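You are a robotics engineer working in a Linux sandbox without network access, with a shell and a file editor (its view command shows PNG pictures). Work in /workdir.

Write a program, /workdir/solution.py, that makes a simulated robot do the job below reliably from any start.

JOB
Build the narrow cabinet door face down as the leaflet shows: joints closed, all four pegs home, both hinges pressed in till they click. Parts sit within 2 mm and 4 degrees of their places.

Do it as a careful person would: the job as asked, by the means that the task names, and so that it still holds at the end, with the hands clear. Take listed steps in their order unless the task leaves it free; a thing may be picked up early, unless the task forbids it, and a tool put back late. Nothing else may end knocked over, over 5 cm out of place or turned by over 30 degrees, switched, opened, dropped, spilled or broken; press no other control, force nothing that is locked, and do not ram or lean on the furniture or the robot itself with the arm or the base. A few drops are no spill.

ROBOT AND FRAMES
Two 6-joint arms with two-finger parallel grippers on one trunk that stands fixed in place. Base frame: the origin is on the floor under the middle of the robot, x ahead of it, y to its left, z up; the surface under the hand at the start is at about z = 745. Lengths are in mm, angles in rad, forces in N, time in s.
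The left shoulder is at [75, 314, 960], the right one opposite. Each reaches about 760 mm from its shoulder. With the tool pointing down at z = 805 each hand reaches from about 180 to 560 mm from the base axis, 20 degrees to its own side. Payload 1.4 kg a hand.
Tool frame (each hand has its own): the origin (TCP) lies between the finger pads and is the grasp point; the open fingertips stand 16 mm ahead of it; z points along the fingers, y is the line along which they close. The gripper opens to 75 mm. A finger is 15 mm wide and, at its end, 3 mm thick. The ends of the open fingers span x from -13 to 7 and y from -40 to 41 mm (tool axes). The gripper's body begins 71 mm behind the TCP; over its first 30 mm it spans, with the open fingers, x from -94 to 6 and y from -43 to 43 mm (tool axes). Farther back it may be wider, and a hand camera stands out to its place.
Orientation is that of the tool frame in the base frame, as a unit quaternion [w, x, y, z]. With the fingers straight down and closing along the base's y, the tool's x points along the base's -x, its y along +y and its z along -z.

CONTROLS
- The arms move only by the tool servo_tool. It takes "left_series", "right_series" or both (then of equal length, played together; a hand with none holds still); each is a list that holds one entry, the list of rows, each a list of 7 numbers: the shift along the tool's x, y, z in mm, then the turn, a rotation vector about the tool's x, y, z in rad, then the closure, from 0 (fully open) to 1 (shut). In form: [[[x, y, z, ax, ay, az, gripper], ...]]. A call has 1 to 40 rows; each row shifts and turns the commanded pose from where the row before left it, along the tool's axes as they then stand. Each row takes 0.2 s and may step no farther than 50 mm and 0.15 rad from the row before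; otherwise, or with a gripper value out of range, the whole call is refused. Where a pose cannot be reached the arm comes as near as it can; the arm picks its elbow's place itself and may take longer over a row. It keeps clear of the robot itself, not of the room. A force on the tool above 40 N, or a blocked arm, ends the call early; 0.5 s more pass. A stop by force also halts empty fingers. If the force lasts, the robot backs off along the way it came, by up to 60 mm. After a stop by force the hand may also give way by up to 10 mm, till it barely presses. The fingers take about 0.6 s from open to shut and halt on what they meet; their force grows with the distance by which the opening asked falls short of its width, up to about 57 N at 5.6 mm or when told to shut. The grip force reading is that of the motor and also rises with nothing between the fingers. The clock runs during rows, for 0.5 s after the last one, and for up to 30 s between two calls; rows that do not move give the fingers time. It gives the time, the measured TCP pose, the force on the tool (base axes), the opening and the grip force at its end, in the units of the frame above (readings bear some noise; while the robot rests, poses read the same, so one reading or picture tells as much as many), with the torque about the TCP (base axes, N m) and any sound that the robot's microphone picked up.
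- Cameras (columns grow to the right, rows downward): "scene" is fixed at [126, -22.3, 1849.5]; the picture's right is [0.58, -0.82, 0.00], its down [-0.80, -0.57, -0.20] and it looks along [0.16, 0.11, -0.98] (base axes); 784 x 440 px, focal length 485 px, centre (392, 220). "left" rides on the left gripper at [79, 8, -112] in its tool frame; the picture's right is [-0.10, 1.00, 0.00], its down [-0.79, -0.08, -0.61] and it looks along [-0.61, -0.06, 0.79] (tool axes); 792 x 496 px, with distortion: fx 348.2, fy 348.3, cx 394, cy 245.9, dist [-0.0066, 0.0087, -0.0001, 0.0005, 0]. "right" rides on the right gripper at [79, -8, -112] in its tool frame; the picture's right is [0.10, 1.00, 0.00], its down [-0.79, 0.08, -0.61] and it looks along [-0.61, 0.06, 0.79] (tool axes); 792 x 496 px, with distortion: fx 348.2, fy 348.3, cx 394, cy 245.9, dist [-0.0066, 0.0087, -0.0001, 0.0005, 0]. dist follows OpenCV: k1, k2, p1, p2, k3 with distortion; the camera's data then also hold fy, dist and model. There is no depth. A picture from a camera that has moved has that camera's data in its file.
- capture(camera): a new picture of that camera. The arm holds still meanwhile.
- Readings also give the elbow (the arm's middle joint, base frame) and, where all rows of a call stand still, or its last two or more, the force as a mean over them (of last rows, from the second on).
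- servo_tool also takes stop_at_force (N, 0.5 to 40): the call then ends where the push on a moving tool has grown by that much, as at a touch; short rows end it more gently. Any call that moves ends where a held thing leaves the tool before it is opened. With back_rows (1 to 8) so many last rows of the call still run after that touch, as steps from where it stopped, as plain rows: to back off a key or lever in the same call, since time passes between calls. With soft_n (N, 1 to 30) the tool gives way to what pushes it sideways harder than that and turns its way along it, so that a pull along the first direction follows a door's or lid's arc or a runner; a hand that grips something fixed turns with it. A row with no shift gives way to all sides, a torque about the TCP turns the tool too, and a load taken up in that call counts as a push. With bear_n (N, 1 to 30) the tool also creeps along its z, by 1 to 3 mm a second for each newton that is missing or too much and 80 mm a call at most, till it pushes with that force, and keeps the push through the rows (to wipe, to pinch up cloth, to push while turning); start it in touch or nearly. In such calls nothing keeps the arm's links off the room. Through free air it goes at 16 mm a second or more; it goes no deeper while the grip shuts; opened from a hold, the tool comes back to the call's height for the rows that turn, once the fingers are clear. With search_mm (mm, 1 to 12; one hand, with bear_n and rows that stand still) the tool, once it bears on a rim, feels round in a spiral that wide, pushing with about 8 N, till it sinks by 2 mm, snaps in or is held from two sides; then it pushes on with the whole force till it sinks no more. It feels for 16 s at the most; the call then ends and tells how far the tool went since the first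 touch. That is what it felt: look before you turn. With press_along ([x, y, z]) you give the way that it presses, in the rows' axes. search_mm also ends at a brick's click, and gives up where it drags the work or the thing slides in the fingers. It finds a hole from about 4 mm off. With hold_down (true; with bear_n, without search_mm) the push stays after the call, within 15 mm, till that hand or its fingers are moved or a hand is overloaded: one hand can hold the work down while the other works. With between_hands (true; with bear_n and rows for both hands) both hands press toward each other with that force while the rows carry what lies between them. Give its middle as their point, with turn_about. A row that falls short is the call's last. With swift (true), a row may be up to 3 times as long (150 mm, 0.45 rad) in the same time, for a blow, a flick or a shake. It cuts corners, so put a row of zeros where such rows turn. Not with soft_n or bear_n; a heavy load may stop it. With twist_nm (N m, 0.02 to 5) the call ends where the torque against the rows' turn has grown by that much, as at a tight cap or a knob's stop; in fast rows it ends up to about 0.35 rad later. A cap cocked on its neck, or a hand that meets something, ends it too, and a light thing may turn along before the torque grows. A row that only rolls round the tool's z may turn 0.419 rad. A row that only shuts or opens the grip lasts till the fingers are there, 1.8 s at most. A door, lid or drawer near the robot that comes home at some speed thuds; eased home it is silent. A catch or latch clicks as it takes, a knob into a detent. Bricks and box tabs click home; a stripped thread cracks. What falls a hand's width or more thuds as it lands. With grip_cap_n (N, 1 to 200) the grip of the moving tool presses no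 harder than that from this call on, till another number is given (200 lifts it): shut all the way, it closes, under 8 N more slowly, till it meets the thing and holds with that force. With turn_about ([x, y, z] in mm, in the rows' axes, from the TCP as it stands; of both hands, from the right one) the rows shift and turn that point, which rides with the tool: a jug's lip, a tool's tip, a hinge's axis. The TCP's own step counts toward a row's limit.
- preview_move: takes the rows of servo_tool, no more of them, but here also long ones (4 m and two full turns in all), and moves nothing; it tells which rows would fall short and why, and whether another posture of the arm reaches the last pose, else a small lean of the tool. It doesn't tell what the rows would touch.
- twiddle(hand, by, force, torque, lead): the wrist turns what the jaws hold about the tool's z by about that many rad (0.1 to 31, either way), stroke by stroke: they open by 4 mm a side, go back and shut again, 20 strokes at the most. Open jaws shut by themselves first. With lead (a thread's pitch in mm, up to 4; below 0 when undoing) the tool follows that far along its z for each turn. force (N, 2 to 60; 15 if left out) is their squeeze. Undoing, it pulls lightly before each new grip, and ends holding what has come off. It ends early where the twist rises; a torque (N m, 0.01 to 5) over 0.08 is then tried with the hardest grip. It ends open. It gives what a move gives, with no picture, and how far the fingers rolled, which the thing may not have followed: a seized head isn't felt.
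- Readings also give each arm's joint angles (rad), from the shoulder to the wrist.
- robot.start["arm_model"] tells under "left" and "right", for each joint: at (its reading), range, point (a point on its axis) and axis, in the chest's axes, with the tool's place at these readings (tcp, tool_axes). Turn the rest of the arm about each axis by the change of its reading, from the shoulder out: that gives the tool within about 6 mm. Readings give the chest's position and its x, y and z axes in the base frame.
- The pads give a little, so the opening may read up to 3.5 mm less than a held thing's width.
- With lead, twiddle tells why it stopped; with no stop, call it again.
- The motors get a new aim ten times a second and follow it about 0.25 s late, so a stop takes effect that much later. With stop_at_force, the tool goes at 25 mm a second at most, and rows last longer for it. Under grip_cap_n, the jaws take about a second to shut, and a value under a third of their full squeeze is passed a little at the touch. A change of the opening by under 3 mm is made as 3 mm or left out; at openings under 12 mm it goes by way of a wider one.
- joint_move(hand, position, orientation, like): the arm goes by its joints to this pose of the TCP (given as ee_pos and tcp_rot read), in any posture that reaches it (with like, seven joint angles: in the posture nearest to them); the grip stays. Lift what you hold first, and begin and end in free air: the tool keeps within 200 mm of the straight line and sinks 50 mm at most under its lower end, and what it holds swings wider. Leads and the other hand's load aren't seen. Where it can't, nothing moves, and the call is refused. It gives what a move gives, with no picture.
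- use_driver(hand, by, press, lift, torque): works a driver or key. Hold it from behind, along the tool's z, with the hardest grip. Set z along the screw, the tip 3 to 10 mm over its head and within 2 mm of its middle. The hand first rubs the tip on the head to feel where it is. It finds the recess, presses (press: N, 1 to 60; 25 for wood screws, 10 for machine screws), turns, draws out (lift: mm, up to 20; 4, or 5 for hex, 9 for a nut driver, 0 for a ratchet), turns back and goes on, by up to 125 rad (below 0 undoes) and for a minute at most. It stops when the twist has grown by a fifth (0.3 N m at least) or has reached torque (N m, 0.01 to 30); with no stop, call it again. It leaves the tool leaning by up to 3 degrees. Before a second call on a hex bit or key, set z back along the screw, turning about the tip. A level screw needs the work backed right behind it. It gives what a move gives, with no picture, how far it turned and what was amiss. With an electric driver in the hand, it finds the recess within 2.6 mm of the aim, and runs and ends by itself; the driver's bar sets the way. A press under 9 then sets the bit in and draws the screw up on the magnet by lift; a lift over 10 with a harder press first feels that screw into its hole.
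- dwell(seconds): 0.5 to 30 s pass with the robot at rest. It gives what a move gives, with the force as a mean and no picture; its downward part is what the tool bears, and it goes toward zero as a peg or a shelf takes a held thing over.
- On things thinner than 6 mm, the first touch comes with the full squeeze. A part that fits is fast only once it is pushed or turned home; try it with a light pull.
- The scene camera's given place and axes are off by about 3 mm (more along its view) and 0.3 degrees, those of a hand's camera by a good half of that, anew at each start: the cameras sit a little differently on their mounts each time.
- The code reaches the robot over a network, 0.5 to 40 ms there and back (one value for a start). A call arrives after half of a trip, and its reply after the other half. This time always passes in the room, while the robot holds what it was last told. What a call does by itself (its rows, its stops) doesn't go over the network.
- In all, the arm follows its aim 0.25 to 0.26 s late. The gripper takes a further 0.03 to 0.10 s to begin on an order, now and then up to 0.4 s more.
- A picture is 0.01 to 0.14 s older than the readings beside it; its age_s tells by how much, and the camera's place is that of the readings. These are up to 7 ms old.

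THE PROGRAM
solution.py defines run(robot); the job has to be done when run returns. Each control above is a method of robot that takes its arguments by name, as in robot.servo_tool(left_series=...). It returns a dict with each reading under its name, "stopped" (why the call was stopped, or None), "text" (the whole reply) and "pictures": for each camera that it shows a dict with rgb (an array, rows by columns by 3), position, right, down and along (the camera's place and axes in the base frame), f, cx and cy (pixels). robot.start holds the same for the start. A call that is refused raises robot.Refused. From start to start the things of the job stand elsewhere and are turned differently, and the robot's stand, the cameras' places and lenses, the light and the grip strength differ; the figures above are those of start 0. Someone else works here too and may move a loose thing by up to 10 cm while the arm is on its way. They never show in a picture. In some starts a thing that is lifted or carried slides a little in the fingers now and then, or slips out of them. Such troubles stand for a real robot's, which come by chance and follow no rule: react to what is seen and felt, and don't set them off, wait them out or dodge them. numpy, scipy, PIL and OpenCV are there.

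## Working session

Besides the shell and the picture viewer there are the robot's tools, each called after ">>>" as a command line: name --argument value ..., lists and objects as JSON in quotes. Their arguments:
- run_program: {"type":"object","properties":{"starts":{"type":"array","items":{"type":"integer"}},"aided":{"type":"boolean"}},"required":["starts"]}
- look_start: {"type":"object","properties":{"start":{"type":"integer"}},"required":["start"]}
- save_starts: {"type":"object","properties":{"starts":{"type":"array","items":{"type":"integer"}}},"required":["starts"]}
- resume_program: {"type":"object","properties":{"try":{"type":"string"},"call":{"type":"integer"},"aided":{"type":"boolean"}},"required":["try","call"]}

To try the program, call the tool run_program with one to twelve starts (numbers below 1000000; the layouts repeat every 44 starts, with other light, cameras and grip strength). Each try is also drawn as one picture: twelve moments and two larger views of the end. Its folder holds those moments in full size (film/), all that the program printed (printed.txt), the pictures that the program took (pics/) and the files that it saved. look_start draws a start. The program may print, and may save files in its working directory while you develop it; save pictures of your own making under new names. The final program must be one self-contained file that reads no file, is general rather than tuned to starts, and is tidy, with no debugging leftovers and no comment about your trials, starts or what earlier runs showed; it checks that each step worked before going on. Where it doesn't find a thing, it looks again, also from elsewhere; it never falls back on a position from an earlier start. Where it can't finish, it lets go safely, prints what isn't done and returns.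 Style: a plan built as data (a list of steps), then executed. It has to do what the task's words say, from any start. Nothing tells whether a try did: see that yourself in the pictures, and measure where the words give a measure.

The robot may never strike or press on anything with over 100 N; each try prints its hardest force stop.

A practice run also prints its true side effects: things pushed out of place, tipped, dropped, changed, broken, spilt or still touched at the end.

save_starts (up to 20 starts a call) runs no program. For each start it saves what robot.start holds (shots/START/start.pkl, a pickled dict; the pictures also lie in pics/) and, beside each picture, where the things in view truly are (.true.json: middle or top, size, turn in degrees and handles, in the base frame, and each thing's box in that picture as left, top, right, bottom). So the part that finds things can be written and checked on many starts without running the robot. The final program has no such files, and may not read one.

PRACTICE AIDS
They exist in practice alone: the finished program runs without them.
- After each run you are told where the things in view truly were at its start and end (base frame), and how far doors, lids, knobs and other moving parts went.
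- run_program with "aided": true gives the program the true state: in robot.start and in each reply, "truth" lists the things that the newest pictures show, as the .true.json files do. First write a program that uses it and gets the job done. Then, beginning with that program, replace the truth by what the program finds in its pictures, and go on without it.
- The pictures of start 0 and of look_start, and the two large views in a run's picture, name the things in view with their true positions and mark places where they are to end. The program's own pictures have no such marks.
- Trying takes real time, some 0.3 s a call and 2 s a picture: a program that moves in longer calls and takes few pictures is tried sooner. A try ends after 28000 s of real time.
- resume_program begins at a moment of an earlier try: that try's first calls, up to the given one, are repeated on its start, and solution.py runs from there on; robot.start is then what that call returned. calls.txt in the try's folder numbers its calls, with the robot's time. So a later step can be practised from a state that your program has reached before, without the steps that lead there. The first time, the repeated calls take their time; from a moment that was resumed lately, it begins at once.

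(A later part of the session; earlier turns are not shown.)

```bash
cd /workdir; cat src/p9_job.py
```

```text
from p8_hands import *
# ---------------------------------------------------------------- the job

MOST_TRIES = 12
PANEL_PLAY = np.array([1.5, 2.0])
FRAME_EDGES = {(0, 1): (at(-126), 19), (0, -1): (at(26, 0, 11.2, np.pi), 7.8),
               (1, 1): (at(-50, -150, 0, np.pi / 2), 19), (1, -1): (at(-50, 150, 0, -np.pi / 2), 19)}
PUSHED = variances(5, 2, 0.1, 0.001, 0.001, 0.02)
HOPS = ((0, 0), (-1.2, 0), (0, 0), (1.2, 0), (-0.5, 1.2), (-0.5, -1.2), (-2.5, 0), (2.5, 0))


class Job(Hands):
    def __init__(self, robot):
        super().__init__(robot, door_parts())
        self.bored, self.plain, self.panel = self.things[:3]
        self.rails, self.hinges, self.pegs = self.things[3:5], self.things[5:7], self.things[7:]
        self.views, self.passed, self.tries, self.left = [], set(), collections.Counter(), []
        self.stands, self.frame_at, self.panel_range = collections.deque(AROUND), None, np.array([-PANEL_PLAY, PANEL_PLAY])

    def on_bench(self, x, y, z=10.0):
        return apply(self.bench.T, (x, y, z))

    def first_look(self, arm):
        """Looks for the bored stile from high above, before anything is known of the arm's errors."""
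        side = SIDE[arm.hand]
        guesses = [at(x, y, BOARD_Z, yaw) for x in (440, 500, 560, 620) for y in (-80, 50, 180) for yaw in (-0.08, 0, 0.08)]
        for x, y, z, pitch in ((370, 40 + 90 * side, 940, -25), (340, 40 + 30 * side, 980, -12), (420, 40 + 150 * side, 970, -32)):
            self.travel(arm, inverse(arm.hand, pose(ry(pitch * DEG) @ DOWN, (x, y, z))))
            view = self.picture(arm)
            fit = locate(view, BORED_STILE, guesses, variances(60, 60, 40, 0.12, 0.12, 0.12), 90, (), 12)
            fit = refine(view, BORED_STILE, fit.T, fit.T, variances(60, 60, 40, 0.12, 0.12, 0.12), (), (12, 8, 5, 3, 2, 2))
            if fit.score < 0.65 or fit.shown < 0.5:
                continue
            if not self.bored.known:
                self.chart.put(self.bored, at(*fit.T[:2, 3], BOARD_Z, yaw_of(fit.T)), FLAT + variances(60, 60, 0, 0, 0, 0))
                self.chart.tie(self.bench, self.bored, variances(1, 1, 0.05, 0.0003, 0.0003, 0.003))
                self.bored.known = self.bench.known = True
            self.chart.update(view, self.bored, fit)
            self.measure(view, self.bench)
            return
        raise Setback('the bored stile is not to be seen')

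    def calibrate(self, hand):
        arm = self.arms[hand == 'left']
        side = SIDE[hand]
        self.first_look(arm)
        views = []
        for y, distance, toward in ((40, 300, (-0.5, -0.4, 0.8)), (100, 260, (-0.4, 0.5, 0.8)), (0, 240, (-0.8, 0.2, 0.55))):
            views.append(self.look_at(self.on_bench(0, y * side), distance, arms=[arm], toward=unit(np.array(toward) * (1, side, 1)), unlike=views))
        spots = {'left': ((-190, 120), (-190, 340), (0, 360)), 'right': ((-190, -130), (-190, -300), (-50, -290))}[hand]
        for x, y in spots:
            self.views.append(self.look_at(self.on_bench(x, y), 330, arms=[arm], toward=unit(np.array([-0.3, 0, 1.0]))))

    def survey(self):
        for hand in ('right', 'left'):
            self.calibrate(hand)
        for peg, (x, y) in zip(self.pegs, PEG_STORE):
            self.chart.tie(peg, self.bench, STORED, at(x, y))
            peg.known, peg.missed, peg.sure = True, False, True
        for thing in [self.panel, self.plain] + self.rails + self.hinges:
            self.spot(self.views, thing)
        self.views = []

    def refresh(self):
        """Finds what has gone missing; nothing is fitted while a thing that was seen before lies nobody knows where."""
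        for thing in self.things:
            if thing.missed and not thing.seat and not self.find(thing) and thing.sure:
                thing.missed = True
                self.tries[self.left[0]] += 3
                raise Setback('the %s is lost' % thing.name)

    def loose(self, things):
        """Those of the things that are still to be fitted; if none of them has been found, they are sought anew."""
        things = [thing for thing in things if not thing.joined]
        found = [thing for thing in things if thing.known] or [thing for thing in things[:1] if self.find(thing)]
        if not found:
            self.tries[self.left[0]] += 3
            raise Setback('the %s is not to be found' % things[0].name)
        return found

    def choice(self, things, seat, reach):
        """The one of several like things that has entered this joint, or else one that lies in its way, or else the loose ones."""
        def near(some, reach):
            return [thing for thing in some if np.linalg.norm(self.off(thing, seat)[:2]) < reach]

        entered = near([thing for thing in things if thing.joined], reach)
        return entered or near(self.loose(things), reach + 35) or self.loose(things)

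    def in_door(self, T):
        return inv(self.bored.T) @ T

    def stir(self):
        """Allows for the door having been pushed, and its parts against each other."""
        parts = [self.bored] + [thing for thing in self.resting() if thing.joined and not thing.seat]
        self.chart.jolt(parts, STIRRED)
        for thing in parts:
            self.chart.loosen(thing, STIRRED / 9)

    def review(self, thing):
        """Looks at a thing from above after it was pushed."""
        thing.missed = thing not in self.inspect(thing, 200).seen

    def report(self):
        note('door', *['%s %s %.1f;' % (t.name[:3], self.in_door(t.T)[:3, 3].round(1), yaw_of(self.in_door(t.T)) / DEG) for t in self.things if t.joined and not t.seat], 'stile', (inv(self.bench.T) @ self.bored.T)[:3, 3].round(1))

    def make_room(self, xs, ys, *but):
        zone = Body([box(xs, ys, (0, 80))], 10)
        for thing in self.resting(self.bored, *but):
            if not thing.joined and clearance(thing.shape, thing.T, zone, self.bench.T, 1) < 0:
                self.move_aside(thing, (DOOR_ZONE, zone))

    @staticmethod
    def off(thing, seat):
        """How far a thing lies from a seat, along the axes of the seat's base."""
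        return gap(seat.offset, inv(seat.base.T) @ thing.T)

    def miss(self, things, seats, *tolerance):
        """How many tolerances the best placed of the things lies from the nearest of the seats."""
        return min([np.inf] + [abs(self.off(thing, seat) / tolerance).max() for thing in things if thing.known for seat in seats])

    # ---- the bored stile

    def bored_miss(self):
        if self.panel.seat:
            return 0.0
        return self.miss([self.bored], [Place(self.bench, at(x=2))], 7, 12, 3, 0.05, 0.05, 0.035)

    def lay_bored(self):
        self.make_room((-62, 30), (-168, 168))
        if self.miss(self.loose([self.bored]), [Place(self.bench, at(x=-12))], 18, 11, 3, 0.05, 0.05, 0.12) > 1:
            arm, (place,) = self.fetch([self.bored], [[Place(self.bench, at(x=-12))]])
            self.set_down(arm, place, place)
        x = (inv(self.bench.T) @ self.bored.T)[0, 3]
        self.push(Place(self.bench, at(x - 26)), 19, 8 - x, 5)
        self.chart.tie(self.bored, self.bench, PUSHED, at(x=5))
        self.review(self.bored)

    # ---- the rails

    def rail_seat(self, side):
        return Place(self.bored, at(-50, 124 * side, 0, np.pi * (side < 0)))

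    def rail_miss(self, side):
        return self.miss(self.rails, [self.rail_seat(side)], 1.6, 1.5, 2, 0.05, 0.05, 0.035)

    def fit_rail(self, side):
        seat = self.rail_seat(side)
        rail = min(self.choice(self.rails, seat, 60), key=lambda rail: np.linalg.norm(self.off(rail, seat)[:2]))
        before, tip = seat.moved(-32, -2 * side), (52 * side, 0, 9.5)
        if not rail.joined:
            self.make_room((-145, -26), (80 * side, 168 * side), rail)
        views = []
        while rail.facing < 1.2 and not rail.joined and len(views) < 4:
            side_on = rail.T[:3, 1] * (-1) ** len(views) * -np.sign(rail.T[0, 1] + 1e-9)
            views.append(self.inspect(rail, 170, side_on + UP, views))
        arm, _ = self.fetch([rail], [[seat] if rail.joined else [before, seat]])
        if not rail.joined:
            self.lower(arm, before)
            self.steer(arm, before.moved(z=1.2), tip, (1.5, 0.7, 0.7, 0.012, 0.012, 0.01))
        rail.joined, ahead = True, self.bored.T[:3, 0]
        for outward in (0.3, 0.9, -0.4, 1.6):
            if self.off(rail, seat)[0] < -18:
                arm.straight(self.tool_for(arm, seat.moved(-25, self.off(rail, seat)[1])), 3.0, free=False, pace=4.0)
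                self.stir()
                self.steer(arm, seat.moved(-25, outward * side), tip, (1.5, 0.5, 1.2, 0.015, 0.015, 0.012), free=False)
            self.shove(arm, self.tool_for(arm, seat.moved(7, outward * side)), ahead, 5, apply(arm.hold, tip))
            arm.ease(ahead)
            self.stir()
            self.check_load(arm)
            note('depth', self.off(rail, seat))
            if self.off(rail, seat)[0] > -3:
                break
        self.let_go(arm, WIDE)
        self.report()
        tell('rail', 'bored')

    # ---- the panel

    def panel_seats(self):
        return [Place(self.bored, at(-50, 0, 0, yaw)) for yaw in (0, np.pi)]

    def panel_miss(self):
        return self.miss([self.panel], self.panel_seats(), 2.5, 15, 2, 0.05, 0.05, 0.03)

    def enter_panel(self):
        self.make_room((-162, -26), (-112, 112), self.panel)
        goals = [[seat.moved(-60), seat.moved(-22)] for seat in self.panel_seats()]
        arm, (before, inside) = self.fetch([self.panel] if self.panel.joined else self.loose([self.panel]), goals)
        if self.panel.joined:
            arm.straight(self.tool_for(arm, before.moved(z=0.5)), 4.0, free=False, pace=6.0)
        else:
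            self.lower(arm, before)
        self.steer(arm, before.moved(z=1.2), (0, 0, 9), (1.5, 0.7, 0.7, 0.004, 0.012, 0.008))
        ahead = self.bored.T[:3, 0]
        arm.straight(self.tool_for(arm, before.moved(z=-0.5)), free=False)
        self.panel.joined = True
        self.shove(arm, self.tool_for(arm, inside.moved(z=-0.5)), ahead, 3, arm.hold[:3, 3], enough=2, play=2.2)
        arm.ease(ahead)
        self.stir()
        self.let_go(arm, 6)
        self.report()
        tell('rail', 'bored', 'panel')

    def lagging_end(self, thing):
        """The x of that end of a long part which is farther from the fence, and its side."""
        ends = apply(self.in_door(thing.T), np.outer((-0.83, 0.83), (0, thing.shape.high[1], 0)))
        x, y, _ = min(ends, key=lambda end: end[0])
        return x, np.sign(y)

    def has_entered(self, thing, x):
        return thing.joined and not thing.missed and self.lagging_end(thing)[0] > x

    def is_stuck(self):
        """Whether pushing has been tried so often that the part had better be drawn out and entered anew."""
        return self.tries[self.left[0]] % 4 == 0 and not any(peg.joined for peg in self.pegs)

    def push_home(self, thing, x, beyond, most):
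        """Pushes a part that has entered its joints on to x, and beyond that if the door gives way."""
        T, (half, _, height) = self.in_door(thing.T), thing.shape.high
        self.push(Place(self.bored, at(T[0, 3] - half, T[1, 3])), height, x - T[0, 3] + beyond, most)
        self.chart.tie(thing, self.bored, PUSHED, at(x, np.clip(T[1, 3], -2, 2), 0, np.pi * (T[0, 0] < 0)))
        self.stir()
        self.review(thing)
        self.report()
        tell('rail', 'stile', 'panel')

    def fit_panel(self):
        if not self.has_entered(self.panel, -85) or self.is_stuck() and not self.plain.joined:
            self.enter_panel()
        if self.has_entered(self.panel, -85):
            self.push_home(self.panel, -50, 0.3, 4)

    # ---- the plain stile

    def plain_seat(self):
        return Place(self.bored, at(-100, 0, 0, np.pi))

    def plain_miss(self):
        return self.miss([self.plain], [self.plain_seat()], 1.4, 2, 2, 0.05, 0.05, 0.01)

    def tips(self):
        """The y of the rails' free tenons, the right one first."""
        return np.sort([apply(T, (-52 * np.sign(T[0, 0]), 0, 0))[1] for T in (self.in_door(rail.T) for rail in self.rails)])

    def enter_plain(self):
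        """Sets the plain stile on both tenons, or else leaves it loose in front of them.

        A tenon that lies too far outward butts on the stile's edge, one too far inward on the floor of its groove.
        """
        self.make_room((-182, -74), (-160, 160), self.plain)
        goal = [self.plain_seat().moved(x) for x in (-32, -22)]
        arm, _ = self.fetch([self.plain] if self.plain.joined else self.loose([self.plain]), [goal])
        if self.plain.joined:
            arm.straight(self.tool_for(arm, goal[0].moved(z=0.5)), 4.0, free=False, pace=6.0)
        else:
            self.lower(arm, goal[0])
        note('tips', self.tips())
        before, inside = (place.moved(y=self.tips().mean()) for place in goal)
        self.steer(arm, before.moved(z=1.2), (0, 0, 9), (1.5, 0.4, 0.7, 0.005, 0.012, 0.005))
        ahead = self.bored.T[:3, 0]
        self.plain.joined, aside, step = True, 0.0, 0.0
        for _ in range(6):
            arm.settle(self.tool_for(arm, before.moved(2, aside, 0.3)), (1.5, 0.4, 0.8, 0.006, 0.015, 0.006), arm.hold[:3, 3], free=False)
            self.shove(arm, self.tool_for(arm, inside.moved(6, aside, -0.6)), ahead, 4, arm.hold[:3, 3], enough=1)
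            arm.ease(ahead)
            self.stir()
            self.check_load(arm)
            self.report()
            x, side = self.lagging_end(self.plain)
            if x > -119.5:
                return self.let_go(arm, 5, before.moved(self.in_door(self.plain.T)[0, 3] + 132))
            way = side if x < -124.5 else -side
            step = -0.6 * step if way * step < 0 else 1.5 * way
            aside += step
            note('aside', x, side, aside)
        arm.straight(self.tool_for(arm, before.moved(-10, aside, 0.3)), 4.0, free=False, pace=6.0)
        self.plain.joined = False
        self.let_go(arm, 5)
        self.chart.loosen(self.plain, NUDGED)
        self.review(self.plain)

    def fit_plain(self):
        inner = self.rails + [self.panel]
        if not self.has_entered(self.plain, -119.5) or self.is_stuck():
            for thing in inner:
                if thing.seat:
                    self.chart.tie(thing, self.bored, STIRRED, thing.seat.offset)
                    thing.seat = None
            right, left = self.tips()
            if abs(left - right - 248) > (3.2, 1.5, 9)[self.tries[self.left[0]] % 3] and not self.plain.joined:
                self.fit_rail(1 if abs(left - 124) > abs(right + 124) else -1)
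            self.enter_plain()
        if self.has_entered(self.plain, -120.5):
            for thing in inner:
                seats = self.panel_seats() if thing is self.panel else [self.rail_seat(side) for side in (1, -1)]
                thing.seat = min(seats, key=lambda seat: np.linalg.norm(self.off(thing, seat)))
            self.push_home(self.plain, -100, 8, 12)

    # ---- pegs and hinges

    def find_hole(self, arm, seat, rim, twist, hops):
        """Sets the load's end into its hole, whose rim lies so high over the seat; tries around, most along the line of sight."""
        thing = arm.load
        note('hold', arm.hand, arm.hold[:3, 3], rotvec(arm.tool[:3, :3] @ DOWN) / DEG)
        self.lower(arm, seat.moved(z=rim + 1), 16)
        for far, aside in HOPS[:hops]:
            fall, sight = arm.fall(arm.hold[:3, 3]), unit((thing.T - arm.tool @ self.chart.mount[arm.hand])[:3, 3] * (1, 1, 0))
            hole = seat.moved(*(far * sight + aside * np.cross(UP, sight)) @ seat.base.T[:3, :3])
            over = hole.moved(*(rim * UP - 3 * fall) @ seat.base.T[:3, :3])
            self.steer(arm, over, (0, 0, 0), (0.35, 0.35, 1.2, 0.02, 0.02, twist), fall)
            note('over', self.off(thing, over), arm.hold[:3, 3], np.sqrt(np.diag(thing.slack))[:3])
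            arm.stoop(self.off(thing, seat)[2] - rim + 3, arm.hold[:3, 3])
            note('stooped', self.off(thing, seat), arm.force)
            self.shove(arm, self.tool_for(arm, hole.moved(z=rim - 7)), -UP, 4, arm.hold[:3, 3], 2.5)
            arm.ease(-UP)
            self.check_load(arm)
            note('touch', self.off(thing, seat), arm.hold[:3, 3])
            if self.off(thing, seat)[2] < rim - 3:
                thing.joined = True
                return
            arm.straight(raised(arm.tool, 3), free=False)
        raise Setback('the %s does not find its hole' % thing.name)

    def seated_miss(self, things, seat):
        return 0.0 if any(thing.seat and np.linalg.norm(self.off(thing, seat)[:3]) < 1 for thing in things) else np.inf

    def peg_seat(self, stile, side):
        return Place(self.bored, at(-12, 124 * side, 3)) if stile == 'bored' else Place(self.plain, at(-12, -124 * side, 3))

    def peg_miss(self, *hole):
        return self.seated_miss(self.pegs, self.peg_seat(*hole))

    def gauge_peg(self, peg, seat):
        """Looks how high a peg stands in its hole; one that is not there is lost."""
        views, places = [], [seat.moved(z=z) for z in range(0, 17, 2)]
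        for side in (0, 0.5, -0.5):
            views.append(self.look_at(apply(seat.T, (0, 0, 30)), 190, toward=unit(np.array([-0.7, side, 1])), unlike=views))
            fits = [refine(views[-1], PEG, place.T, place.T, IN_HOLE, self.screens(views[-1], peg), (3, 2)) for place in places]
            fit = max(fits, key=lambda fit: fit.merit)
            height = gap(seat.T, fit.T)[2]
            note('gauged', height, np.array([fit.merit for fit in fits]))
            tell('peg')
            if fit.merit > 0.72:
                peg.seat = seat.moved(z=height * (height > 1.5))
                return
        peg.T, peg.seat, peg.joined = peg.T, None, False
        self.make_sure(peg, False, 'is not in its hole')

    def press_peg(self, arm, seat):
        """Presses the held peg down its hole, drawing the stile toward the rail; returns how high it still stands."""
        for force in (7, 13, 19, 26):
            self.shove(arm, self.tool_for(arm, seat.moved(-0.8, 0, -3)), -UP, 4, arm.hold[:3, 3], 3.0)
            arm.press(force, arm.hold[:3, 3])
            arm.ease(-UP, 0)
            self.stir()
            self.check_load(arm)
            height = self.off(arm.load, seat)[2]
            note('pressed', force, self.off(arm.load, seat), arm.hold[:3, 3])
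            if height < 1.5 or height > 7 and force > 7:
                break
        return height

    def fit_peg(self, *hole):
        seat = self.peg_seat(*hole)
        pegs, askew = self.choice(self.pegs, seat, 10), self.off(self.plain, self.plain_seat())
        if pegs[0].joined or 124 * abs(askew[5]) - askew[0] > 0.9:
            self.push_home(self.plain, -100, 8, 12)
        if pegs[0].joined:
            self.gauge_peg(pegs[0], seat)
            if self.peg_miss(*hole) < 1:
                return
        low = 9 * all(tilt_of(peg.T) > 1 for peg in pegs)
        goals = [[Place(seat.base, seat.offset @ at(z=z, yaw=yaw * DEG)) for z in (20, low)] for yaw in range(0, 360, 360 if pegs[0].joined else 15)]
        arm, (over, _) = self.fetch(pegs, goals)
        peg, turned, height = arm.load, over.moved(z=-20), 8.0
        if not peg.joined:
            self.find_hole(arm, turned, 16, 0.05, 8)
        try:
            if not low or self.room(hand_body(arm.opening), self.tool_for(arm, turned), self.clutter(), 1) > 0:
                height = self.press_peg(arm, turned)
        finally:
            peg.seat = seat.moved(z=max(height, 2))
        self.let_go(arm, SNUG)
        self.gauge_peg(peg, seat)

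    def hinge_seat(self, side):
        return Place(self.bored, at(3.5, 62 * side, 8))

    def hinge_miss(self, side):
        return self.seated_miss(self.hinges, self.hinge_seat(side))

    def fit_hinge(self, side):
        seat = self.hinge_seat(side)
        arm, _ = self.fetch(self.choice(self.hinges, seat, 15), [[seat.moved(z=15), seat]])
        hinge, arm.heard = arm.load, ''
        if not hinge.joined:
            self.find_hole(arm, seat, 11, 0.012, 4)
        try:
            self.shove(arm, self.tool_for(arm, seat.moved(z=-2)), -UP, 4, arm.hold[:3, 3], 3.0)
            for force in (10, 16, 22, 27, 32, 37, 42):
                if not arm.clicked and -arm.force[2] < 34 and self.off(hinge, seat)[2] > -14:
                    arm.press(force, arm.hold[:3, 3])
                    note('press', force, self.off(hinge, seat), arm.force, arm.heard, arm.reply['stopped'])
        finally:
            hinge.seat = seat if arm.clicked else None
        arm.ease(-UP)
        self.stir()
        if not hinge.seat:
            self.check_load(arm)
            arm.straight(self.tool_for(arm, seat.moved(z=25)), 3.0, free=False, pace=6.0)
            hinge.joined = False
            raise Setback('the hinge does not click')
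        self.let_go(arm, SNUG)
        tell('hinge', 'stile')

    # ---- centring the panel, which the closed frame hides

    def off_centre(self):
        """The farthest that the panel may lie from the middle of the frame."""
        return np.linalg.norm(abs(self.panel_range).max(0))

    def centre_miss(self):
        return self.off_centre() / 1.75

    def gauge_frame(self):
        """Measures where the frame is on the bench, always from one place. The panel stays on the board till the frame drags it."""
        self.stir()
        view = self.look_at(self.on_bench(-20, 195), 230, self.bored, arms=self.arms[1:], toward=unit(np.array(self.stands[0])))
        if self.bored not in view.seen or self.bench not in view.seen:
            self.stands.rotate(-1)
            self.frame_at, self.panel_range[:] = None, (-PANEL_PLAY, PANEL_PLAY)
            raise Setback('the door is not to be seen against the bench')
        middle = apply(inv(self.bench.T) @ self.bored.T, (-50, 0, 0))[:2]
        moved, self.frame_at = np.zeros(2) if self.frame_at is None else middle - self.frame_at, middle
        self.panel_range = np.clip(self.panel_range - moved, -PANEL_PLAY, PANEL_PLAY)
        note('gauge', middle, moved, self.panel_range.T.ravel(), yaw_of(inv(self.bench.T) @ self.bored.T) / DEG, self.off(self.plain, self.plain_seat()))
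        tell('stile', 'panel', 'rail', 'peg', 'hinge')
        return moved

    def centre_panel(self):
        """Along either axis, slides the frame till the panel has to lie at one end of its play, then back by half of that."""
        self.gauge_frame()
        lost = collections.defaultdict(float)
        for _ in range(8):
            if self.off_centre() > 1:
                axis = int(abs(self.panel_range[:, 1]).max() > 0.7)
                low, high = self.panel_range[:, axis]
                shift = (low + high) / 2 if high - low < 0.5 else np.copysign(high - low + 1, -self.frame_at[1] if axis else -1)
                way = int(np.sign(shift))
                offset, height = FRAME_EDGES[axis, way]
                went = self.push(Place(self.bored, offset), height, abs(shift) + lost[axis, way], 8, finely=True)
                slid = at(*(self.bored.T @ offset)[:3, 0] * max(0, went - lost[axis, way]))
                self.bored.T, self.plain.T = slid @ self.bored.T, slid @ self.plain.T
                lost[axis, way] = np.clip(went - way * self.gauge_frame()[axis], -2, 3)
                note('slid', axis, shift, went, lost[axis, way])

    # ---- carrying out a plan

    def attempt(self, action, *args, recoveries=3):
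        """Runs an action and returns whether it worked; after a setback, frees the hands."""
        try:
            action(*args)
            return True
        except Exception as trouble:
            print('Setback: %s' % trouble)
            note('SETBACK %s' % trouble, '' if isinstance(trouble, Setback) else 'CRASH ' + __import__('traceback').format_exc())
            height = 160 if isinstance(trouble, OutOfReach) else 90
        if recoveries:
            self.attempt(self.free_hands, height, recoveries=recoveries - 1)
        return False

    def undone(self, plan):
        """The steps from the first one that is not done; one that has passed its check is allowed more slack."""
        for k, step in enumerate(plan):
            if step.miss(self, *step.args) > (3 if step in self.passed else 1):
                return plan[k:]
            if step not in self.passed: note('PASSED', step.name); checkpoint(step)
            self.passed.add(step)
        return []

    def advance(self, plan):
        self.tries[self.left[0]] += 1
        self.refresh()
        self.left = self.undone(plan)
        for step in self.left[:1]:
            if self.tries[step] < MOST_TRIES:
                note('STEP', step.name, self.tries[step], step.miss(self, *step.args))
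                step.do(self, *step.args)

    def execute(self, plan):
        """Works at the first step that is not done, till all are done or one has failed too often; returns the rest."""
        self.left = plan
        if any(self.attempt(self.survey) for _ in range(3)):
            for _ in range(6 * len(plan)):
                if self.left and self.tries[self.left[0]] < MOST_TRIES:
                    self.attempt(self.advance, plan)
        for arm in self.arms:
            any(self.attempt(self.park, arm) for _ in range(2))
        return self.left


Step = collections.namedtuple('Step', 'name miss do args')

PLAN = [Step('bored stile against the fence', Job.bored_miss, Job.lay_bored, ()),
        Step('left rail', Job.rail_miss, Job.fit_rail, (1,)),
        Step('right rail', Job.rail_miss, Job.fit_rail, (-1,)),
        Step('panel', Job.panel_miss, Job.fit_panel, ()),
        Step('plain stile', Job.plain_miss, Job.fit_plain, ()),
        Step('far left peg', Job.peg_miss, Job.fit_peg, ('bored', 1)),
        Step('far right peg', Job.peg_miss, Job.fit_peg, ('bored', -1)),
        Step('near right peg', Job.peg_miss, Job.fit_peg, ('plain', -1)),
        Step('near left peg', Job.peg_miss, Job.fit_peg, ('plain', 1)),
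        Step('left hinge', Job.hinge_miss, Job.fit_hinge, (1,)),
        Step('right hinge', Job.hinge_miss, Job.fit_hinge, (-1,)),
        Step('panel centred', Job.centre_miss, Job.centre_panel, ())]


def run(robot):
    left = Job(robot).execute(PLAN)
    print('Not done: ' + ', '.join(step.name for step in left) if left else 'The door is built.')
```

```bash
cd /workdir; cat src/p8_hands.py; cat src/p7_parts.py
```

```text
from p7_parts import *
# ---------------------------------------------------------------- picking up, carrying and setting down

SNUG, ROOMY, WIDE = 9, 15, 22
GRASPED = variances(0.7, 0.7, 0.3, 0.004, 0.004, 0.008)
PINCHED = variances(1, 1, 0, 0, 0, 0.015)
SET_DOWN = variances(2, 2, 0.1, 0.001, 0.001, 0.03)
DOOR_ZONE = Body([box((-185, 30), (-168, 168), (0, 80))], 10)
SPARE_SPOTS = list(itertools.product((-90, -130, -170, -210), range(-300, 301, 60)))


class Hands(Shop):
    """Chooses grips and arms, and moves things from place to place, by way of spare spots where one grip won't do."""

    # ---- choosing

    def rough_costs(self, thing, places, finesse=1.0):
        """For each place, arm and grip: how awkward that is for the joints; a stretched arm is unsteady."""
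        tools = np.array(places)[:, None] @ np.array([grip.T for grip in thing.grips])
        lowest = (tools[..., 2, :3] @ hand_body(0).corners.T).min(-1) + tools[..., 2, 3]
        floor = np.array([min(BOARD_Z, apply(T, thing.shape.corners)[:, 2].min()) for T in places])
        costs = []
        for arm in self.arms:
            q = np.array([self.chart.rough_joints(arm.hand, at(z=z) @ tools) for z in (0, 45)])
            room = np.nan_to_num(np.minimum(q - np.maximum(JOINT_LOW, (-9, -9, 0.45, -9, -9, -9)), JOINT_HIGH - q), nan=-1).min(0)
            cost = 2 * np.exp(-room / 0.15).sum(-1) + 10 * finesse * np.exp(-room[..., 2] / 0.2) + [grip.cost for grip in thing.grips]
            costs.append(np.where((room.min(-1) > 0.09) & (lowest > floor[:, None] + 0.5), cost, np.inf))
        return np.concatenate(costs, 1)

    def leeway(self, thing, T, grip, spare=SNUG):
        """How near the open hand comes to other things on its way down to this grip."""
        body, tool = hand_body(min(75, grip.width + spare)), T @ grip.T
        if self.room(body, tool, [(self.bench.T, GROUND)], 2) < 0.5:
            return 0.0
        others = self.clutter(thing)
        return min(self.room(body, raised(tool, z), others, 12) for z in (0, 15, 35))

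    def spare_places(self, thing):
        """Where the thing may be let go on the board, each with the place in which it then comes to rest."""
        places, rests = [], thing.rests + [fall for fall in thing.falls if fall[0] is thing.rest_like(thing.T)]
        for (rest, _), (x, y), yaw in itertools.product(rests, SPARE_SPOTS, np.arange(0, 360, 30) * DEG):
            if thing.shape is PEG and (tilt_of(thing.T) < 1 or np.cos(yaw) > -0.4 if tilt_of(rest) else yaw):
                continue
            T = at(yaw=yaw) @ rest
            T[:2, 3] += (x, y) - apply(T, thing.shape.middle)[:2]
            if self.on_board(thing, self.bench.T @ T, 4):
                places.append((T, T))
                if thing.shape is HINGE and not tilt_of(rest):
                    places.append((T @ at(x=-16) @ pose(ry(-15 * DEG)) @ at(x=16), T))
        return places

    def is_free(self, thing, T, room=12):
        in_the_open = apply(T, thing.shape.corners)[:, 0].min() > ROBOT.high[0] + 11
        return in_the_open and self.room(thing.shape, T, self.clutter(thing), room) >= room

    def choose(self, thing, goals, most):
        """The cost and the first move of the easiest way to any goal: arm, grip, and the goal or else a spare place.

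        A goal is a list of places that the thing has to pass in one grip. A flat part that is to be fitted
        had better be laid level first.
        """
        spare, count = self.spare_places(thing), len(thing.grips)
        drops = [self.bench.T @ drop for drop, _ in spare]
        rests = [self.bench.T @ rest for _, rest in spare]
        tables = {'start': ([[thing.T]], self.rough_costs(thing, [thing.T])),
                  'goal': ([[place.T for place in goal] for goal in goals],
                           np.array([self.rough_costs(thing, [place.T for place in goal], 2).max(0) for goal in goals])),
                  'drop': ([[T] for T in drops], self.rough_costs(thing, drops)),
                  'rest': ([[T] for T in rests], self.rough_costs(thing, rests))}
        start, goal, drop, rest = (costs for _, costs in tables.values())
        drop += self.brink([apply(T, thing.shape.middle) for T in drops])[:, None] * (1 if thing.shape.bright else 2)
        goal += np.tile([0 if thing.shape.bright else 3 * grip.slant ** 6 + 8 * max(0, 0.45 - grip.slant) for grip in thing.grips], 2)
        for grip in thing.snags:
            start += np.tile([4 * np.exp(-np.linalg.norm(gap(grip.T, other.T) * (1, 1, 1, 30, 30, 30)) / 8) for other in thing.grips], 2)
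        checked = set()
        for _ in range(1500):
            held, links = [start[0]], []
            for _ in range(most):
                down = held[-1] + drop
                up = down.min(1)[:, None] + 4 + rest
                held.append(up.min(0))
                links.append((up.argmin(0), down.argmin(1)))
            totals = np.array(held)[:, None] + goal
            totals[0] += 20 * (thing.shape.bright and tilt_of(thing.T) > 0.03 and len(goals[0]) > 1)
            hops, g, k = np.unravel_index(totals.argmin(), totals.shape)
            if np.isinf(totals.min()):
                break
            way = [('goal', g, k)]
            for spots, grips in links[:hops][::-1]:
                way += [('rest', spots[k], k), ('drop', spots[k], grips[spots[k]])]
                k = grips[spots[k]]
            way.append(('start', 0, k))
            fresh = [entry for entry in way if entry not in checked]
            if not fresh:
                target = goals[g] if not hops else [Place(self.bench, T) for T in spare[way[-2][1]]]
                return totals.min(), self.arms[k // count], thing.grips[k % count], target, not hops
            for table, row, k in fresh:
                checked.add((table, row, k))
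                places, costs = tables[table]
                if table == 'drop' and not self.is_free(thing, places[row][0]):
                    costs[row] = np.inf
                    continue
                room = min(self.leeway(thing, T, thing.grips[k % count]) for T in places[row])
                cost = 8 * np.exp((1 - room) / 2.5) if room >= 1 else np.inf
                for twin in (k % count, k % count + count):
                    costs[row, twin] += cost
                    checked.add((table, row, twin))
        return np.inf, None, None, None, False

    # ---- handling

    def lift_for(self, thing, tool):
        """How far the hand has to rise for its fingertips to be over the thing."""
        return apply(thing.T, thing.shape.corners)[:, 2].max() - apply(tool, FINGERTIP)[2]

    def reach(self, arm, T):
        q = arm.joints(T, 0.02)
        if q is None:
            raise OutOfReach('the %s arm cannot reach that far' % arm.hand)
        self.travel(arm, q)

    def take(self, arm, thing, grip):
        spare = max((WIDE, ROOMY, SNUG), key=lambda spare: min(spare / 2, self.leeway(thing, thing.T, grip, spare)))
        lift = self.lift_for(thing, thing.T @ grip.T)
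        thing.snags.append(grip)
        self.open(arm, grip.width + spare)
        self.reach(arm, raised(thing.T @ grip.T, lift + 22))
        for height in (lift + 5, 0):
            seen = thing in self.look(arm, thing).seen or thing.seat
            self.make_sure(thing, seen and np.linalg.norm(arm.miss(thing.T @ grip.T)[3:]) < 0.5, 'is not where it was')
            arm.straight(raised(thing.T @ grip.T, height))
        arm.settle(thing.T @ grip.T, (1.2, 1.2, 1.0, 0.015, 0.015, 0.015), FINGERTIP, tries=5)
        self.make_sure(thing, np.linalg.norm(arm.miss(thing.T @ grip.T, FINGERTIP)[:3]) < 3.5, 'is not reached by the fingers')
        if thing.shape is PEG and tilt_of(thing.T) > 1:
            arm.stoop(2.5 - arm.miss(thing.T @ grip.T, FINGERTIP)[2], FINGERTIP)
        arm.grip(0)
        self.chart.loosen(thing, PINCHED)
        self.make_sure(thing, -5 < arm.opening - grip.width < 2.5, 'is not between the fingers')
        seen = thing in self.look(arm, thing).seen or thing.shape is PEG
        note('took', thing.name, arm.hand, seen, arm.opening, arm.miss(thing.T @ grip.T, FINGERTIP) * (1, 1, 1, 57, 57, 57))
        self.make_sure(thing, seen and np.linalg.norm(arm.miss(thing.T @ grip.T, FINGERTIP) * (1, 1, 1, 5, 5, 5)) < 5.3, 'has dodged the fingers')
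        arm.load, arm.hold, arm.width = thing, inv(arm.tool) @ thing.T, arm.opening
        if thing.shape is PEG:
            arm.hold = nudge(inv(grip.T), gap(inv(grip.T), arm.hold) * (1, 0, 1, 0, 1, 0))
        thing.T, thing.seat, thing.slack = thing.T, None, GRASPED * (1 if thing.shape.bright else 4)
        thing.sure, arm.pinch = True, apply(inv(arm.hold), FINGERTIP)
        if not thing.joined:
            self.pick_up(arm)
        thing.snags.clear()

    def pick_up(self, arm):
        """Lifts the load, first drawing it out from under the robot's own shelf if it reaches that far."""
        start = arm.tool
        under = ROBOT.high[0] + 5 - apply(arm.load.T, arm.load.shape.corners)[:, 0].min()
        if under > 4 and arm.joints(at(x=under, z=12) @ start, 0.02) is not None:
            arm.straight(raised(start, 11), free=False)
            start = at(x=under) @ start
            arm.straight(raised(start, 13), free=False)
        arm.straight(raised(start, 24))
        self.check_load(arm)

    @staticmethod
    def make_sure(thing, holds, trouble):
        if not holds:
            thing.lose()
            raise Setback('the %s %s' % (thing.name, trouble))

    def open(self, arm, opening):
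        if abs(arm.opening - min(opening, 75)) > 3:
            arm.grip(opening)

    def check_load(self, arm):
        """Looks at the load, which has to be in the hand still and, unless it is a peg, plain to see and not far slid."""
        view, thing = self.look(arm), arm.load
        slid = np.linalg.norm(apply(inv(arm.hold), FINGERTIP) - arm.pinch) > 11 and thing.shape is HINGE and not thing.joined
        if not arm.holds or slid or thing.shape is not PEG and thing not in view.seen:
            raise Setback('the %s is not safe in the hand' % thing.name)

    def tool_for(self, arm, place):
        return place.T @ inv(arm.hold)

    def steer(self, arm, place, point, tolerance, way=UP, **how):
        """Brings a point of the load to its place, and looks again until the pictures agree."""
        for _ in range(3):
            arm.settle(self.tool_for(arm, place), tolerance, apply(arm.hold, point), way, **how)
            self.check_load(arm)
            if abs(arm.astray(self.tool_for(arm, place), tolerance, apply(arm.hold, point), way)[0]).max() < 1.3:
                return True
        return False

    def lower(self, arm, place, height=20):
        """Carries the load over its place and down to just above it."""
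        self.reach(arm, self.tool_for(arm, place.moved(z=height)))
        self.check_load(arm)
        arm.straight(self.tool_for(arm, place.moved(z=3)))

    def let_go(self, arm, spare, rest=None, spread=SET_DOWN):
        """Opens the hand and lifts it clear; rest is where the load will settle. Returns whether it is seen there."""
        thing, T = arm.load, arm.tool @ arm.hold
        if rest:
            self.chart.tie(thing, rest.base, spread, rest.offset)
        elif thing.shape.bright:
            self.chart.put(thing, at(*T[:2, 3], BOARD_Z, yaw_of(T)), spread)
        else:
            self.chart.put(thing, T, variances(1, 1, 2, 0.02, 0.02, 0.02))
        arm.load = None
        arm.unburden()
        arm.grip(arm.opening + spare + 2)
        arm.straight(raised(arm.tool, self.lift_for(thing, arm.tool) + 15), free=False)
        arm.resync()
        return self.watch(arm, thing)

    def touch_down(self, arm, drop, rest):
        arm.straight(self.tool_for(arm, drop.moved(z=3)))
        arm.settle(self.tool_for(arm, drop.moved(z=2)), (2, 2, 1, 0.015, 0.015, 0.03), arm.hold[:3, 3])
        arm.straight(self.tool_for(arm, drop.moved(z=-0.5)), free=False)
        return self.let_go(arm, SNUG, rest)

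    def set_down(self, arm, drop, rest):
        thing = arm.load
        self.reach(arm, self.tool_for(arm, drop.moved(z=20)))
        self.check_load(arm)
        if not self.touch_down(arm, drop, rest):
            thing.lose()
            self.make_sure(thing, self.confirm(thing), 'did not stay where it was put')

    def fetch(self, things, goals):
        """Gets the handiest of some things into a hand that can take it along a goal; returns the arm and that goal."""
        for _ in range(6):
            ways = [(*self.choose(thing, goals, 0 if thing.joined else 3), thing) for thing in things]
            cost, arm, grip, target, final, thing = min(ways, key=lambda way: way[0])
            if np.isinf(cost) and not thing.joined:
                thing.lose()
                self.clear_around(thing)
                thing.known = False
            self.make_sure(thing, np.isfinite(cost), 'lies where no grip takes it to its place')
            note('fetch', thing.name, arm.hand, cost, final, self.in_door(thing.T)[:3, 3], tilt_of(thing.T) / DEG, 'grip', grip.T[:3, 3], grip.T[:3, 2])
            self.take(arm, thing, grip)
            if final:
                return arm, target
            self.set_down(arm, *target)
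            things = [thing]
        raise Setback('the %s keeps coming to lie wrong' % thing.name)

    def clear_around(self, thing):
        """Moves away the loose things that lie too near this one for the fingers."""
        corners = apply(inv(self.bench.T) @ thing.T, thing.shape.corners)[:, :2]
        around = box(*zip(corners.min(0) - 45, corners.max(0) + 45), (0, 80))
        for other in self.resting(thing):
            if not other.joined and other.shape is not BORED_STILE and self.room(thing.shape, thing.T, [(other.T, other.shape)]) < 30:
                self.move_aside(other, (Body(DOOR_ZONE.solids + [around], 10), Body([around], 10)))

    def move_aside(self, thing, zones):
        """Sets the thing down on a spare spot or near where it lies, outside the first of some zones that allows it."""
        here = inv(self.bench.T) @ thing.T
        shifts = itertools.product(range(-120, 121, 20), repeat=2)
        rests = [at(*here[:2, 3] + shift, 0, yaw_of(here)) @ thing.rests[-int(tilt_of(here) > 1)][0] for shift in shifts]
        rests = [T for T in rests if self.on_board(thing, self.bench.T @ T, 4)]
        rests += [rest for drop, rest in self.spare_places(thing) if drop is rest]
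        for zone, room in itertools.product(zones, (25, 10)):
            goals = [[Place(self.bench, T)] for T in rests
                     if clearance(thing.shape, T, zone, np.eye(4), 12) >= 12 and self.is_free(thing, self.bench.T @ T, room)]
            if goals and self.choose(thing, goals, 1)[0] < 40:
                arm, (rest,) = self.fetch([thing], goals)
                return self.set_down(arm, rest, rest)
        raise Setback('there is no room to put the %s aside' % thing.name)

    def landings(self, arm):
        """Free places for the load that the hand can reach: the level ones first, and of these the nearest."""
        thing = arm.load
        here = inv(self.bench.T) @ thing.T
        rest = thing.rest_like(here)
        heading = np.arctan2(here[1, 2], here[0, 2]) if thing.shape is PEG and tilt_of(rest) else yaw_of(here)
        spots = sorted([tuple(here[:2, 3])] + SPARE_SPOTS, key=lambda spot: np.linalg.norm(spot - here[:2, 3]))
        for R, (x, y), turn in itertools.product((rz(heading) @ rest[:3, :3], here[:3, :3]), spots, (0, -0.6, 0.6)):
            place = Place(self.bench, pose(rz(turn) @ R, (x, y, -(thing.shape.corners @ R[2]).min())))
            tool = self.tool_for(arm, place)
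            if self.on_board(thing, place.T, 15) and self.is_free(thing, place.T) and all(
                    arm.joints(raised(tool, z)) is not None for z in (0, 45)) and self.room(
                    hand_body(arm.opening + SNUG), tool, self.obstacles(), 1) > -1:
                yield place

    def unload(self, arm):
        """Leaves what the hand holds in its joint, or else on a free spot, or else right below."""
        thing = arm.load
        if thing.joined:
            return self.let_go(arm, 5)
        self.rise(arm, apply(thing.T, thing.shape.corners)[:, 2].min(), 24)
        for place in itertools.islice(self.landings(arm), 8):
            try:
                self.reach(arm, self.tool_for(arm, place.moved(z=20)))
            except OutOfReach:
                continue
            self.look(arm)
            return self.touch_down(arm, place, place)
        self.shove(arm, raised(arm.tool, -150), -UP, 2, arm.hold[:3, 3], 6.0)
        arm.ease(-UP)
        self.let_go(arm, SNUG)
        thing.lose()

    @staticmethod
    def rise(arm, z, height):
        """Lifts the hand straight up till what is now at z is height over the board, or as far as the arm reaches."""
        for share in (1, 0.6, 0.3):
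            above = raised(arm.tool, share * max(0, BOARD_Z + height - z))
            if arm.joints(above, 0.015) is not None:
                return arm.straight(above, free=False)

    def fallen(self, thing):
        """Takes a thing that has left the hand to lie right below."""
        T = at(yaw=yaw_of(thing.T)) if thing.shape.bright else pose(thing.T[:3, :3])
        T[:2, 3] = thing.T[:2, 3]
        self.chart.put(thing, raised(T, self.floor(thing, T) - apply(T, thing.shape.corners)[:, 2].min()), SET_DOWN)

    def free_hands(self, height):
        """After a setback: sets down what is held, notes what was lost, and lifts the hands to a height."""
        for arm in self.arms:
            if arm.hand in self.parked:
                continue
            arm.follow([arm.q + arm.give], free=False)
            arm.unburden()
            if arm.load:
                arm.load.lose()
            if arm.holds:
                self.unload(arm)
            elif arm.load and not arm.load.joined:
                self.fallen(arm.load)
            arm.load = None
            if arm.opening < 74 and arm.closure > 0.95:
                arm.grip(arm.opening + SNUG)
            self.rise(arm, apply(arm.tool, FINGERTIP)[2], height)
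            arm.resync()

    # ---- pushing

    def shove(self, arm, tool, way, most, point, step=3.0, enough=0.4, play=1.3):
        """Moves along way toward the pose tool, pressing harder while it sticks; returns how far it stays short.

        Where it strays by more than play it first goes back into line, and presses sideways if that did not help.
        """
        force, aside, strayed, waits = 0.0, np.zeros(3), np.zeros(3), 0
        with contextlib.suppress(Blocked):
            for _ in range(60):
                miss = arm.miss(tool, point)[:3]
                short = miss @ way
                across = (miss - short * way) * (1, 1, 0.4 if arm.load else 1)
                note('shove', short, force, (arm.miss(tool, point) * (1, 1, 1, 1000, 1000, 1000)).round(1), aside, arm.force)
                if short < enough or force > most or np.linalg.norm(arm.force) > most + 11:
                    break
                astray = np.linalg.norm(across) > play * (1 + 0.2 * waits) and np.linalg.norm(aside) < 1.5
                if astray and across @ strayed > 0.5 * strayed @ strayed:
                    aside = aside + 0.15 * across
                elif across @ aside < np.linalg.norm(aside):
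                    aside = aside * 0.5 * (across @ aside > 0)
                strayed, waits = across * astray, (waits + 1) * astray
                ahead = 0 if astray else min(step, short + 0.5)
                arm.straight(at(*way * (ahead - short)) @ tool, force=way * force + aside, point=point, free=False, pace=8.0)
                gained = short - arm.miss(tool, point)[:3] @ way
                if not astray:
                    force += 0.35 * force + 1 if gained < 0.3 * ahead else -0.4 * force if gained > 1.3 * ahead else 0
        return arm.miss(tool, point)[:3] @ way

    @staticmethod
    def push_postures(height):
        """Tool poses against an edge of some height, with opening and cost: spread fingers head on, shut ones side on or drawing."""
        postures = [(ry(pitch * DEG) @ DOWN, 70, abs(pitch + 32) / 57) for pitch in range(-40, -14, 5)]
        postures += [(ry(pitch * DEG) @ rz(yaw * DEG) @ DOWN, 0, 1.5 + abs(pitch + 22) / 57) for pitch in (-10, -20, -30) for yaw in (90, -90)]
        postures += [(rz(np.pi) @ ry(pitch * DEG) @ DOWN, 0, 1 + abs(pitch) / 57) for pitch in range(-55, -9, 5)]
        for R, opening, cost in postures:
            fingers = Body(hand_body(opening).solids[:2], 1.0).points @ R.T
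            lift = 4.5 - fingers[:, 2].min()
            yield pose(R, (-fingers[fingers[:, 2] + lift < height, 0].max(), 0, lift)), opening, cost

    def push(self, edge, height, distance, most, finely=False):
        """Pushes a part's edge by distance along its x; returns how far the fingers went beyond where the edge was."""
        options = []
        for (offset, opening, cost), arm in itertools.product(self.push_postures(height), self.arms):
            tools = [edge.T @ at(x=x, z=z) @ offset for x, z in ((-5, 30), (-5, 0), (distance, 0))]
            joints = [arm.joints(T, 0.1) for T in tools]
            room = min(self.room(hand_body(opening), T, self.clutter(), 10) for T in tools[:2])
            if all(q is not None for q in joints) and room > 1.2:
                options.append((cost - room / 20 + 4 * np.exp(-(joints[2][2] - 0.5) / 0.3), arm, offset, opening))
        if not options:
            raise Setback('no room to push')
        _, arm, offset, opening = min(options, key=lambda option: option[0])
        note('push', arm.hand, opening, offset[:3, 2], offset[:3, 3])
        self.open(arm, opening)
        self.reach(arm, edge.T @ at(x=-5, z=30) @ offset)
        self.look(arm)
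        arm.straight(edge.T @ at(x=-5) @ offset)
        arm.settle(edge.T @ at(x=-5) @ offset, (1.5, 1.5, 1, 0.02, 0.02, 0.012), FINGERTIP)
        way, goal = edge.T[:3, 0], edge.T @ at(x=distance) @ offset
        if finely:
            arm.inch(goal, way, FINGERTIP, most)
        else:
            self.shove(arm, goal, way, most, FINGERTIP, 4.0, play=2.2)
        short = arm.miss(goal, FINGERTIP)[:3] @ way
        note('pushed', short, arm.miss(goal, FINGERTIP) * (1, 1, 1, 1000, 1000, 1000))
        arm.ease(way, 3)
        arm.straight(at(*(-5 * way + 30 * UP)) @ arm.tool, free=False)
        arm.resync()
        return distance - short
from p6_shop import *
# ---------------------------------------------------------------- the parts and how they are gripped

PEG_LYING = pose(ry(np.pi / 2), (0, 0, 3.75))


class Grip:
    """A tool pose in a part's frame, with the part's width between the fingers; slant is how level the camera's sight of it is."""

    def __init__(self, yaw, pitch, centre, depth, width, cost, frame=np.eye(4)):
        R = rz(yaw) @ ry(pitch) @ DOWN
        self.T = frame @ pose(R, np.array(centre) + R @ (depth * FINGER_AXIS - FINGERTIP))
        self.width, self.cost, self.slant = width, cost, np.linalg.norm(unit(apply(self.T, (79, 0, -112)))[:2])


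def flat_grips(yaw, width, height, shifts, most=40, clear=3.0, cost=0.0, frame=np.eye(4)):
    """Grips from above, leaning by most degrees at most, on a part that lies on the board, with the fingertips just clear of that."""
    grips = []
    for flip, pitch, shift in itertools.product((0, np.pi), np.arange(-most, most + 1, 10) * DEG, shifts):
        depth = (height - clear - 6.5 * abs(np.sin(pitch))) / -(ry(pitch) @ DOWN @ FINGER_AXIS)[2]
        grips.append(Grip(yaw + flip, pitch, rz(yaw) @ (shift, 0, height), depth, width, cost + (pitch / 0.6) ** 2 + (shift / 30) ** 2, frame))
    return grips


def hinge_grips():
    """Grips on the hinge's arm, and across its cup for where the arm cannot be got at."""
    holds = ((58, 11), (58, 5), (66, 4), (50, 5), (42, 6.5), (34, 5), (47, 1.5))
    grips = [Grip(flip, pitch * DEG, (1, 0, height), depth, 16, (11 - depth) / 10 + (depth < 4))
             for flip in (0, np.pi) for pitch in range(-150, 151, 10) for height, depth in holds]
    grips += [Grip(flip, pitch * DEG, (0, 0, 3), 3, 35, 5) for flip in (0, np.pi) for pitch in range(-130, 131, 10)]
    return [grip for grip in grips if clearance(hand_body(grip.width + 4), grip.T, HINGE, np.eye(4)) > 1.0]


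def peg_grips():
    """Grips on the peg's upper end, some so slanting that they take it lying; and plain ones to lay it elsewhere."""
    holds = [(pitch, 31, 7 - abs(pitch) / 25, (pitch / 35) ** 2) for pitch in range(-50, 51, 10)]
    holds += [(side * pitch, 29, depth, 4) for side in (1, -1) for pitch, depth in ((45, -2.2), (52, -1.2), (60, -0.3))]
    grips = [Grip(yaw * DEG, pitch * DEG, (0, 0, height), depth, 8, cost) for yaw in range(0, 360, 15) for pitch, height, depth, cost in holds]
    middle = inv(PEG_LYING) @ at(x=18)
    grips += flat_grips(0, 8, 4, (0, -12, 12), 30, 2.2, 1, middle)
    return grips + [grip for yaw in (78, 90, 102) for grip in flat_grips(yaw * DEG, 36, 4, (-5, 0, 5), 10, 2.2, 5 + (yaw != 90), middle)]


def door_parts():
    def around(span, step):
        return np.arange(0, span, step) * DEG

    level = np.eye(4)
    stile = flat_grips(np.pi / 2, 52, 10, (0, -20, 20, -40, 40))
    rail = flat_grips(0, 52, 10, (0,)) + [Grip(yaw, pitch * DEG, (0, 0, 19), 4.5 - abs(pitch) / 12, 48, 6)
                                          for yaw in (np.pi / 2, -np.pi / 2) for pitch in (-20, 0, 20)]
    rail += flat_grips(0, 34, 9.5, (-41, 41), 30, cost=8)
    hinge, hinge_rests = hinge_grips(), [(level, around(360, 30)), (FLANGE_DOWN, around(360, 15))]
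    peg, peg_rests = peg_grips(), [(level, [0]), (PEG_LYING, around(180, 10) + np.pi / 2)]
    parts = [Thing('bored stile', BORED_STILE, 0.5, 1.5, [(level, around(360, 4))], 2, stile),
             Thing('plain stile', PLAIN_STILE, 0.4, 1.6, [(level, around(360, 4))], 2, stile),
             Thing('panel', PANEL, 0.5, 0.6, [(level, around(360, 5))], 1, flat_grips(np.pi / 2, 59, 9, (0, -20, 20)))]
    parts += [Thing('rail', RAIL, 0.47, 0.3, [(level, around(180, 12))], 2, rail) for _ in range(2)]
    parts += [Thing('hinge', HINGE, 0.3, 0.6, hinge_rests, 1, hinge, [(FLANGE_UP, around(360, 15))]) for _ in range(2)]
    return parts + [Thing('peg', PEG, 0.45, 0.0, peg_rests, 1, peg) for _ in range(4)]
```

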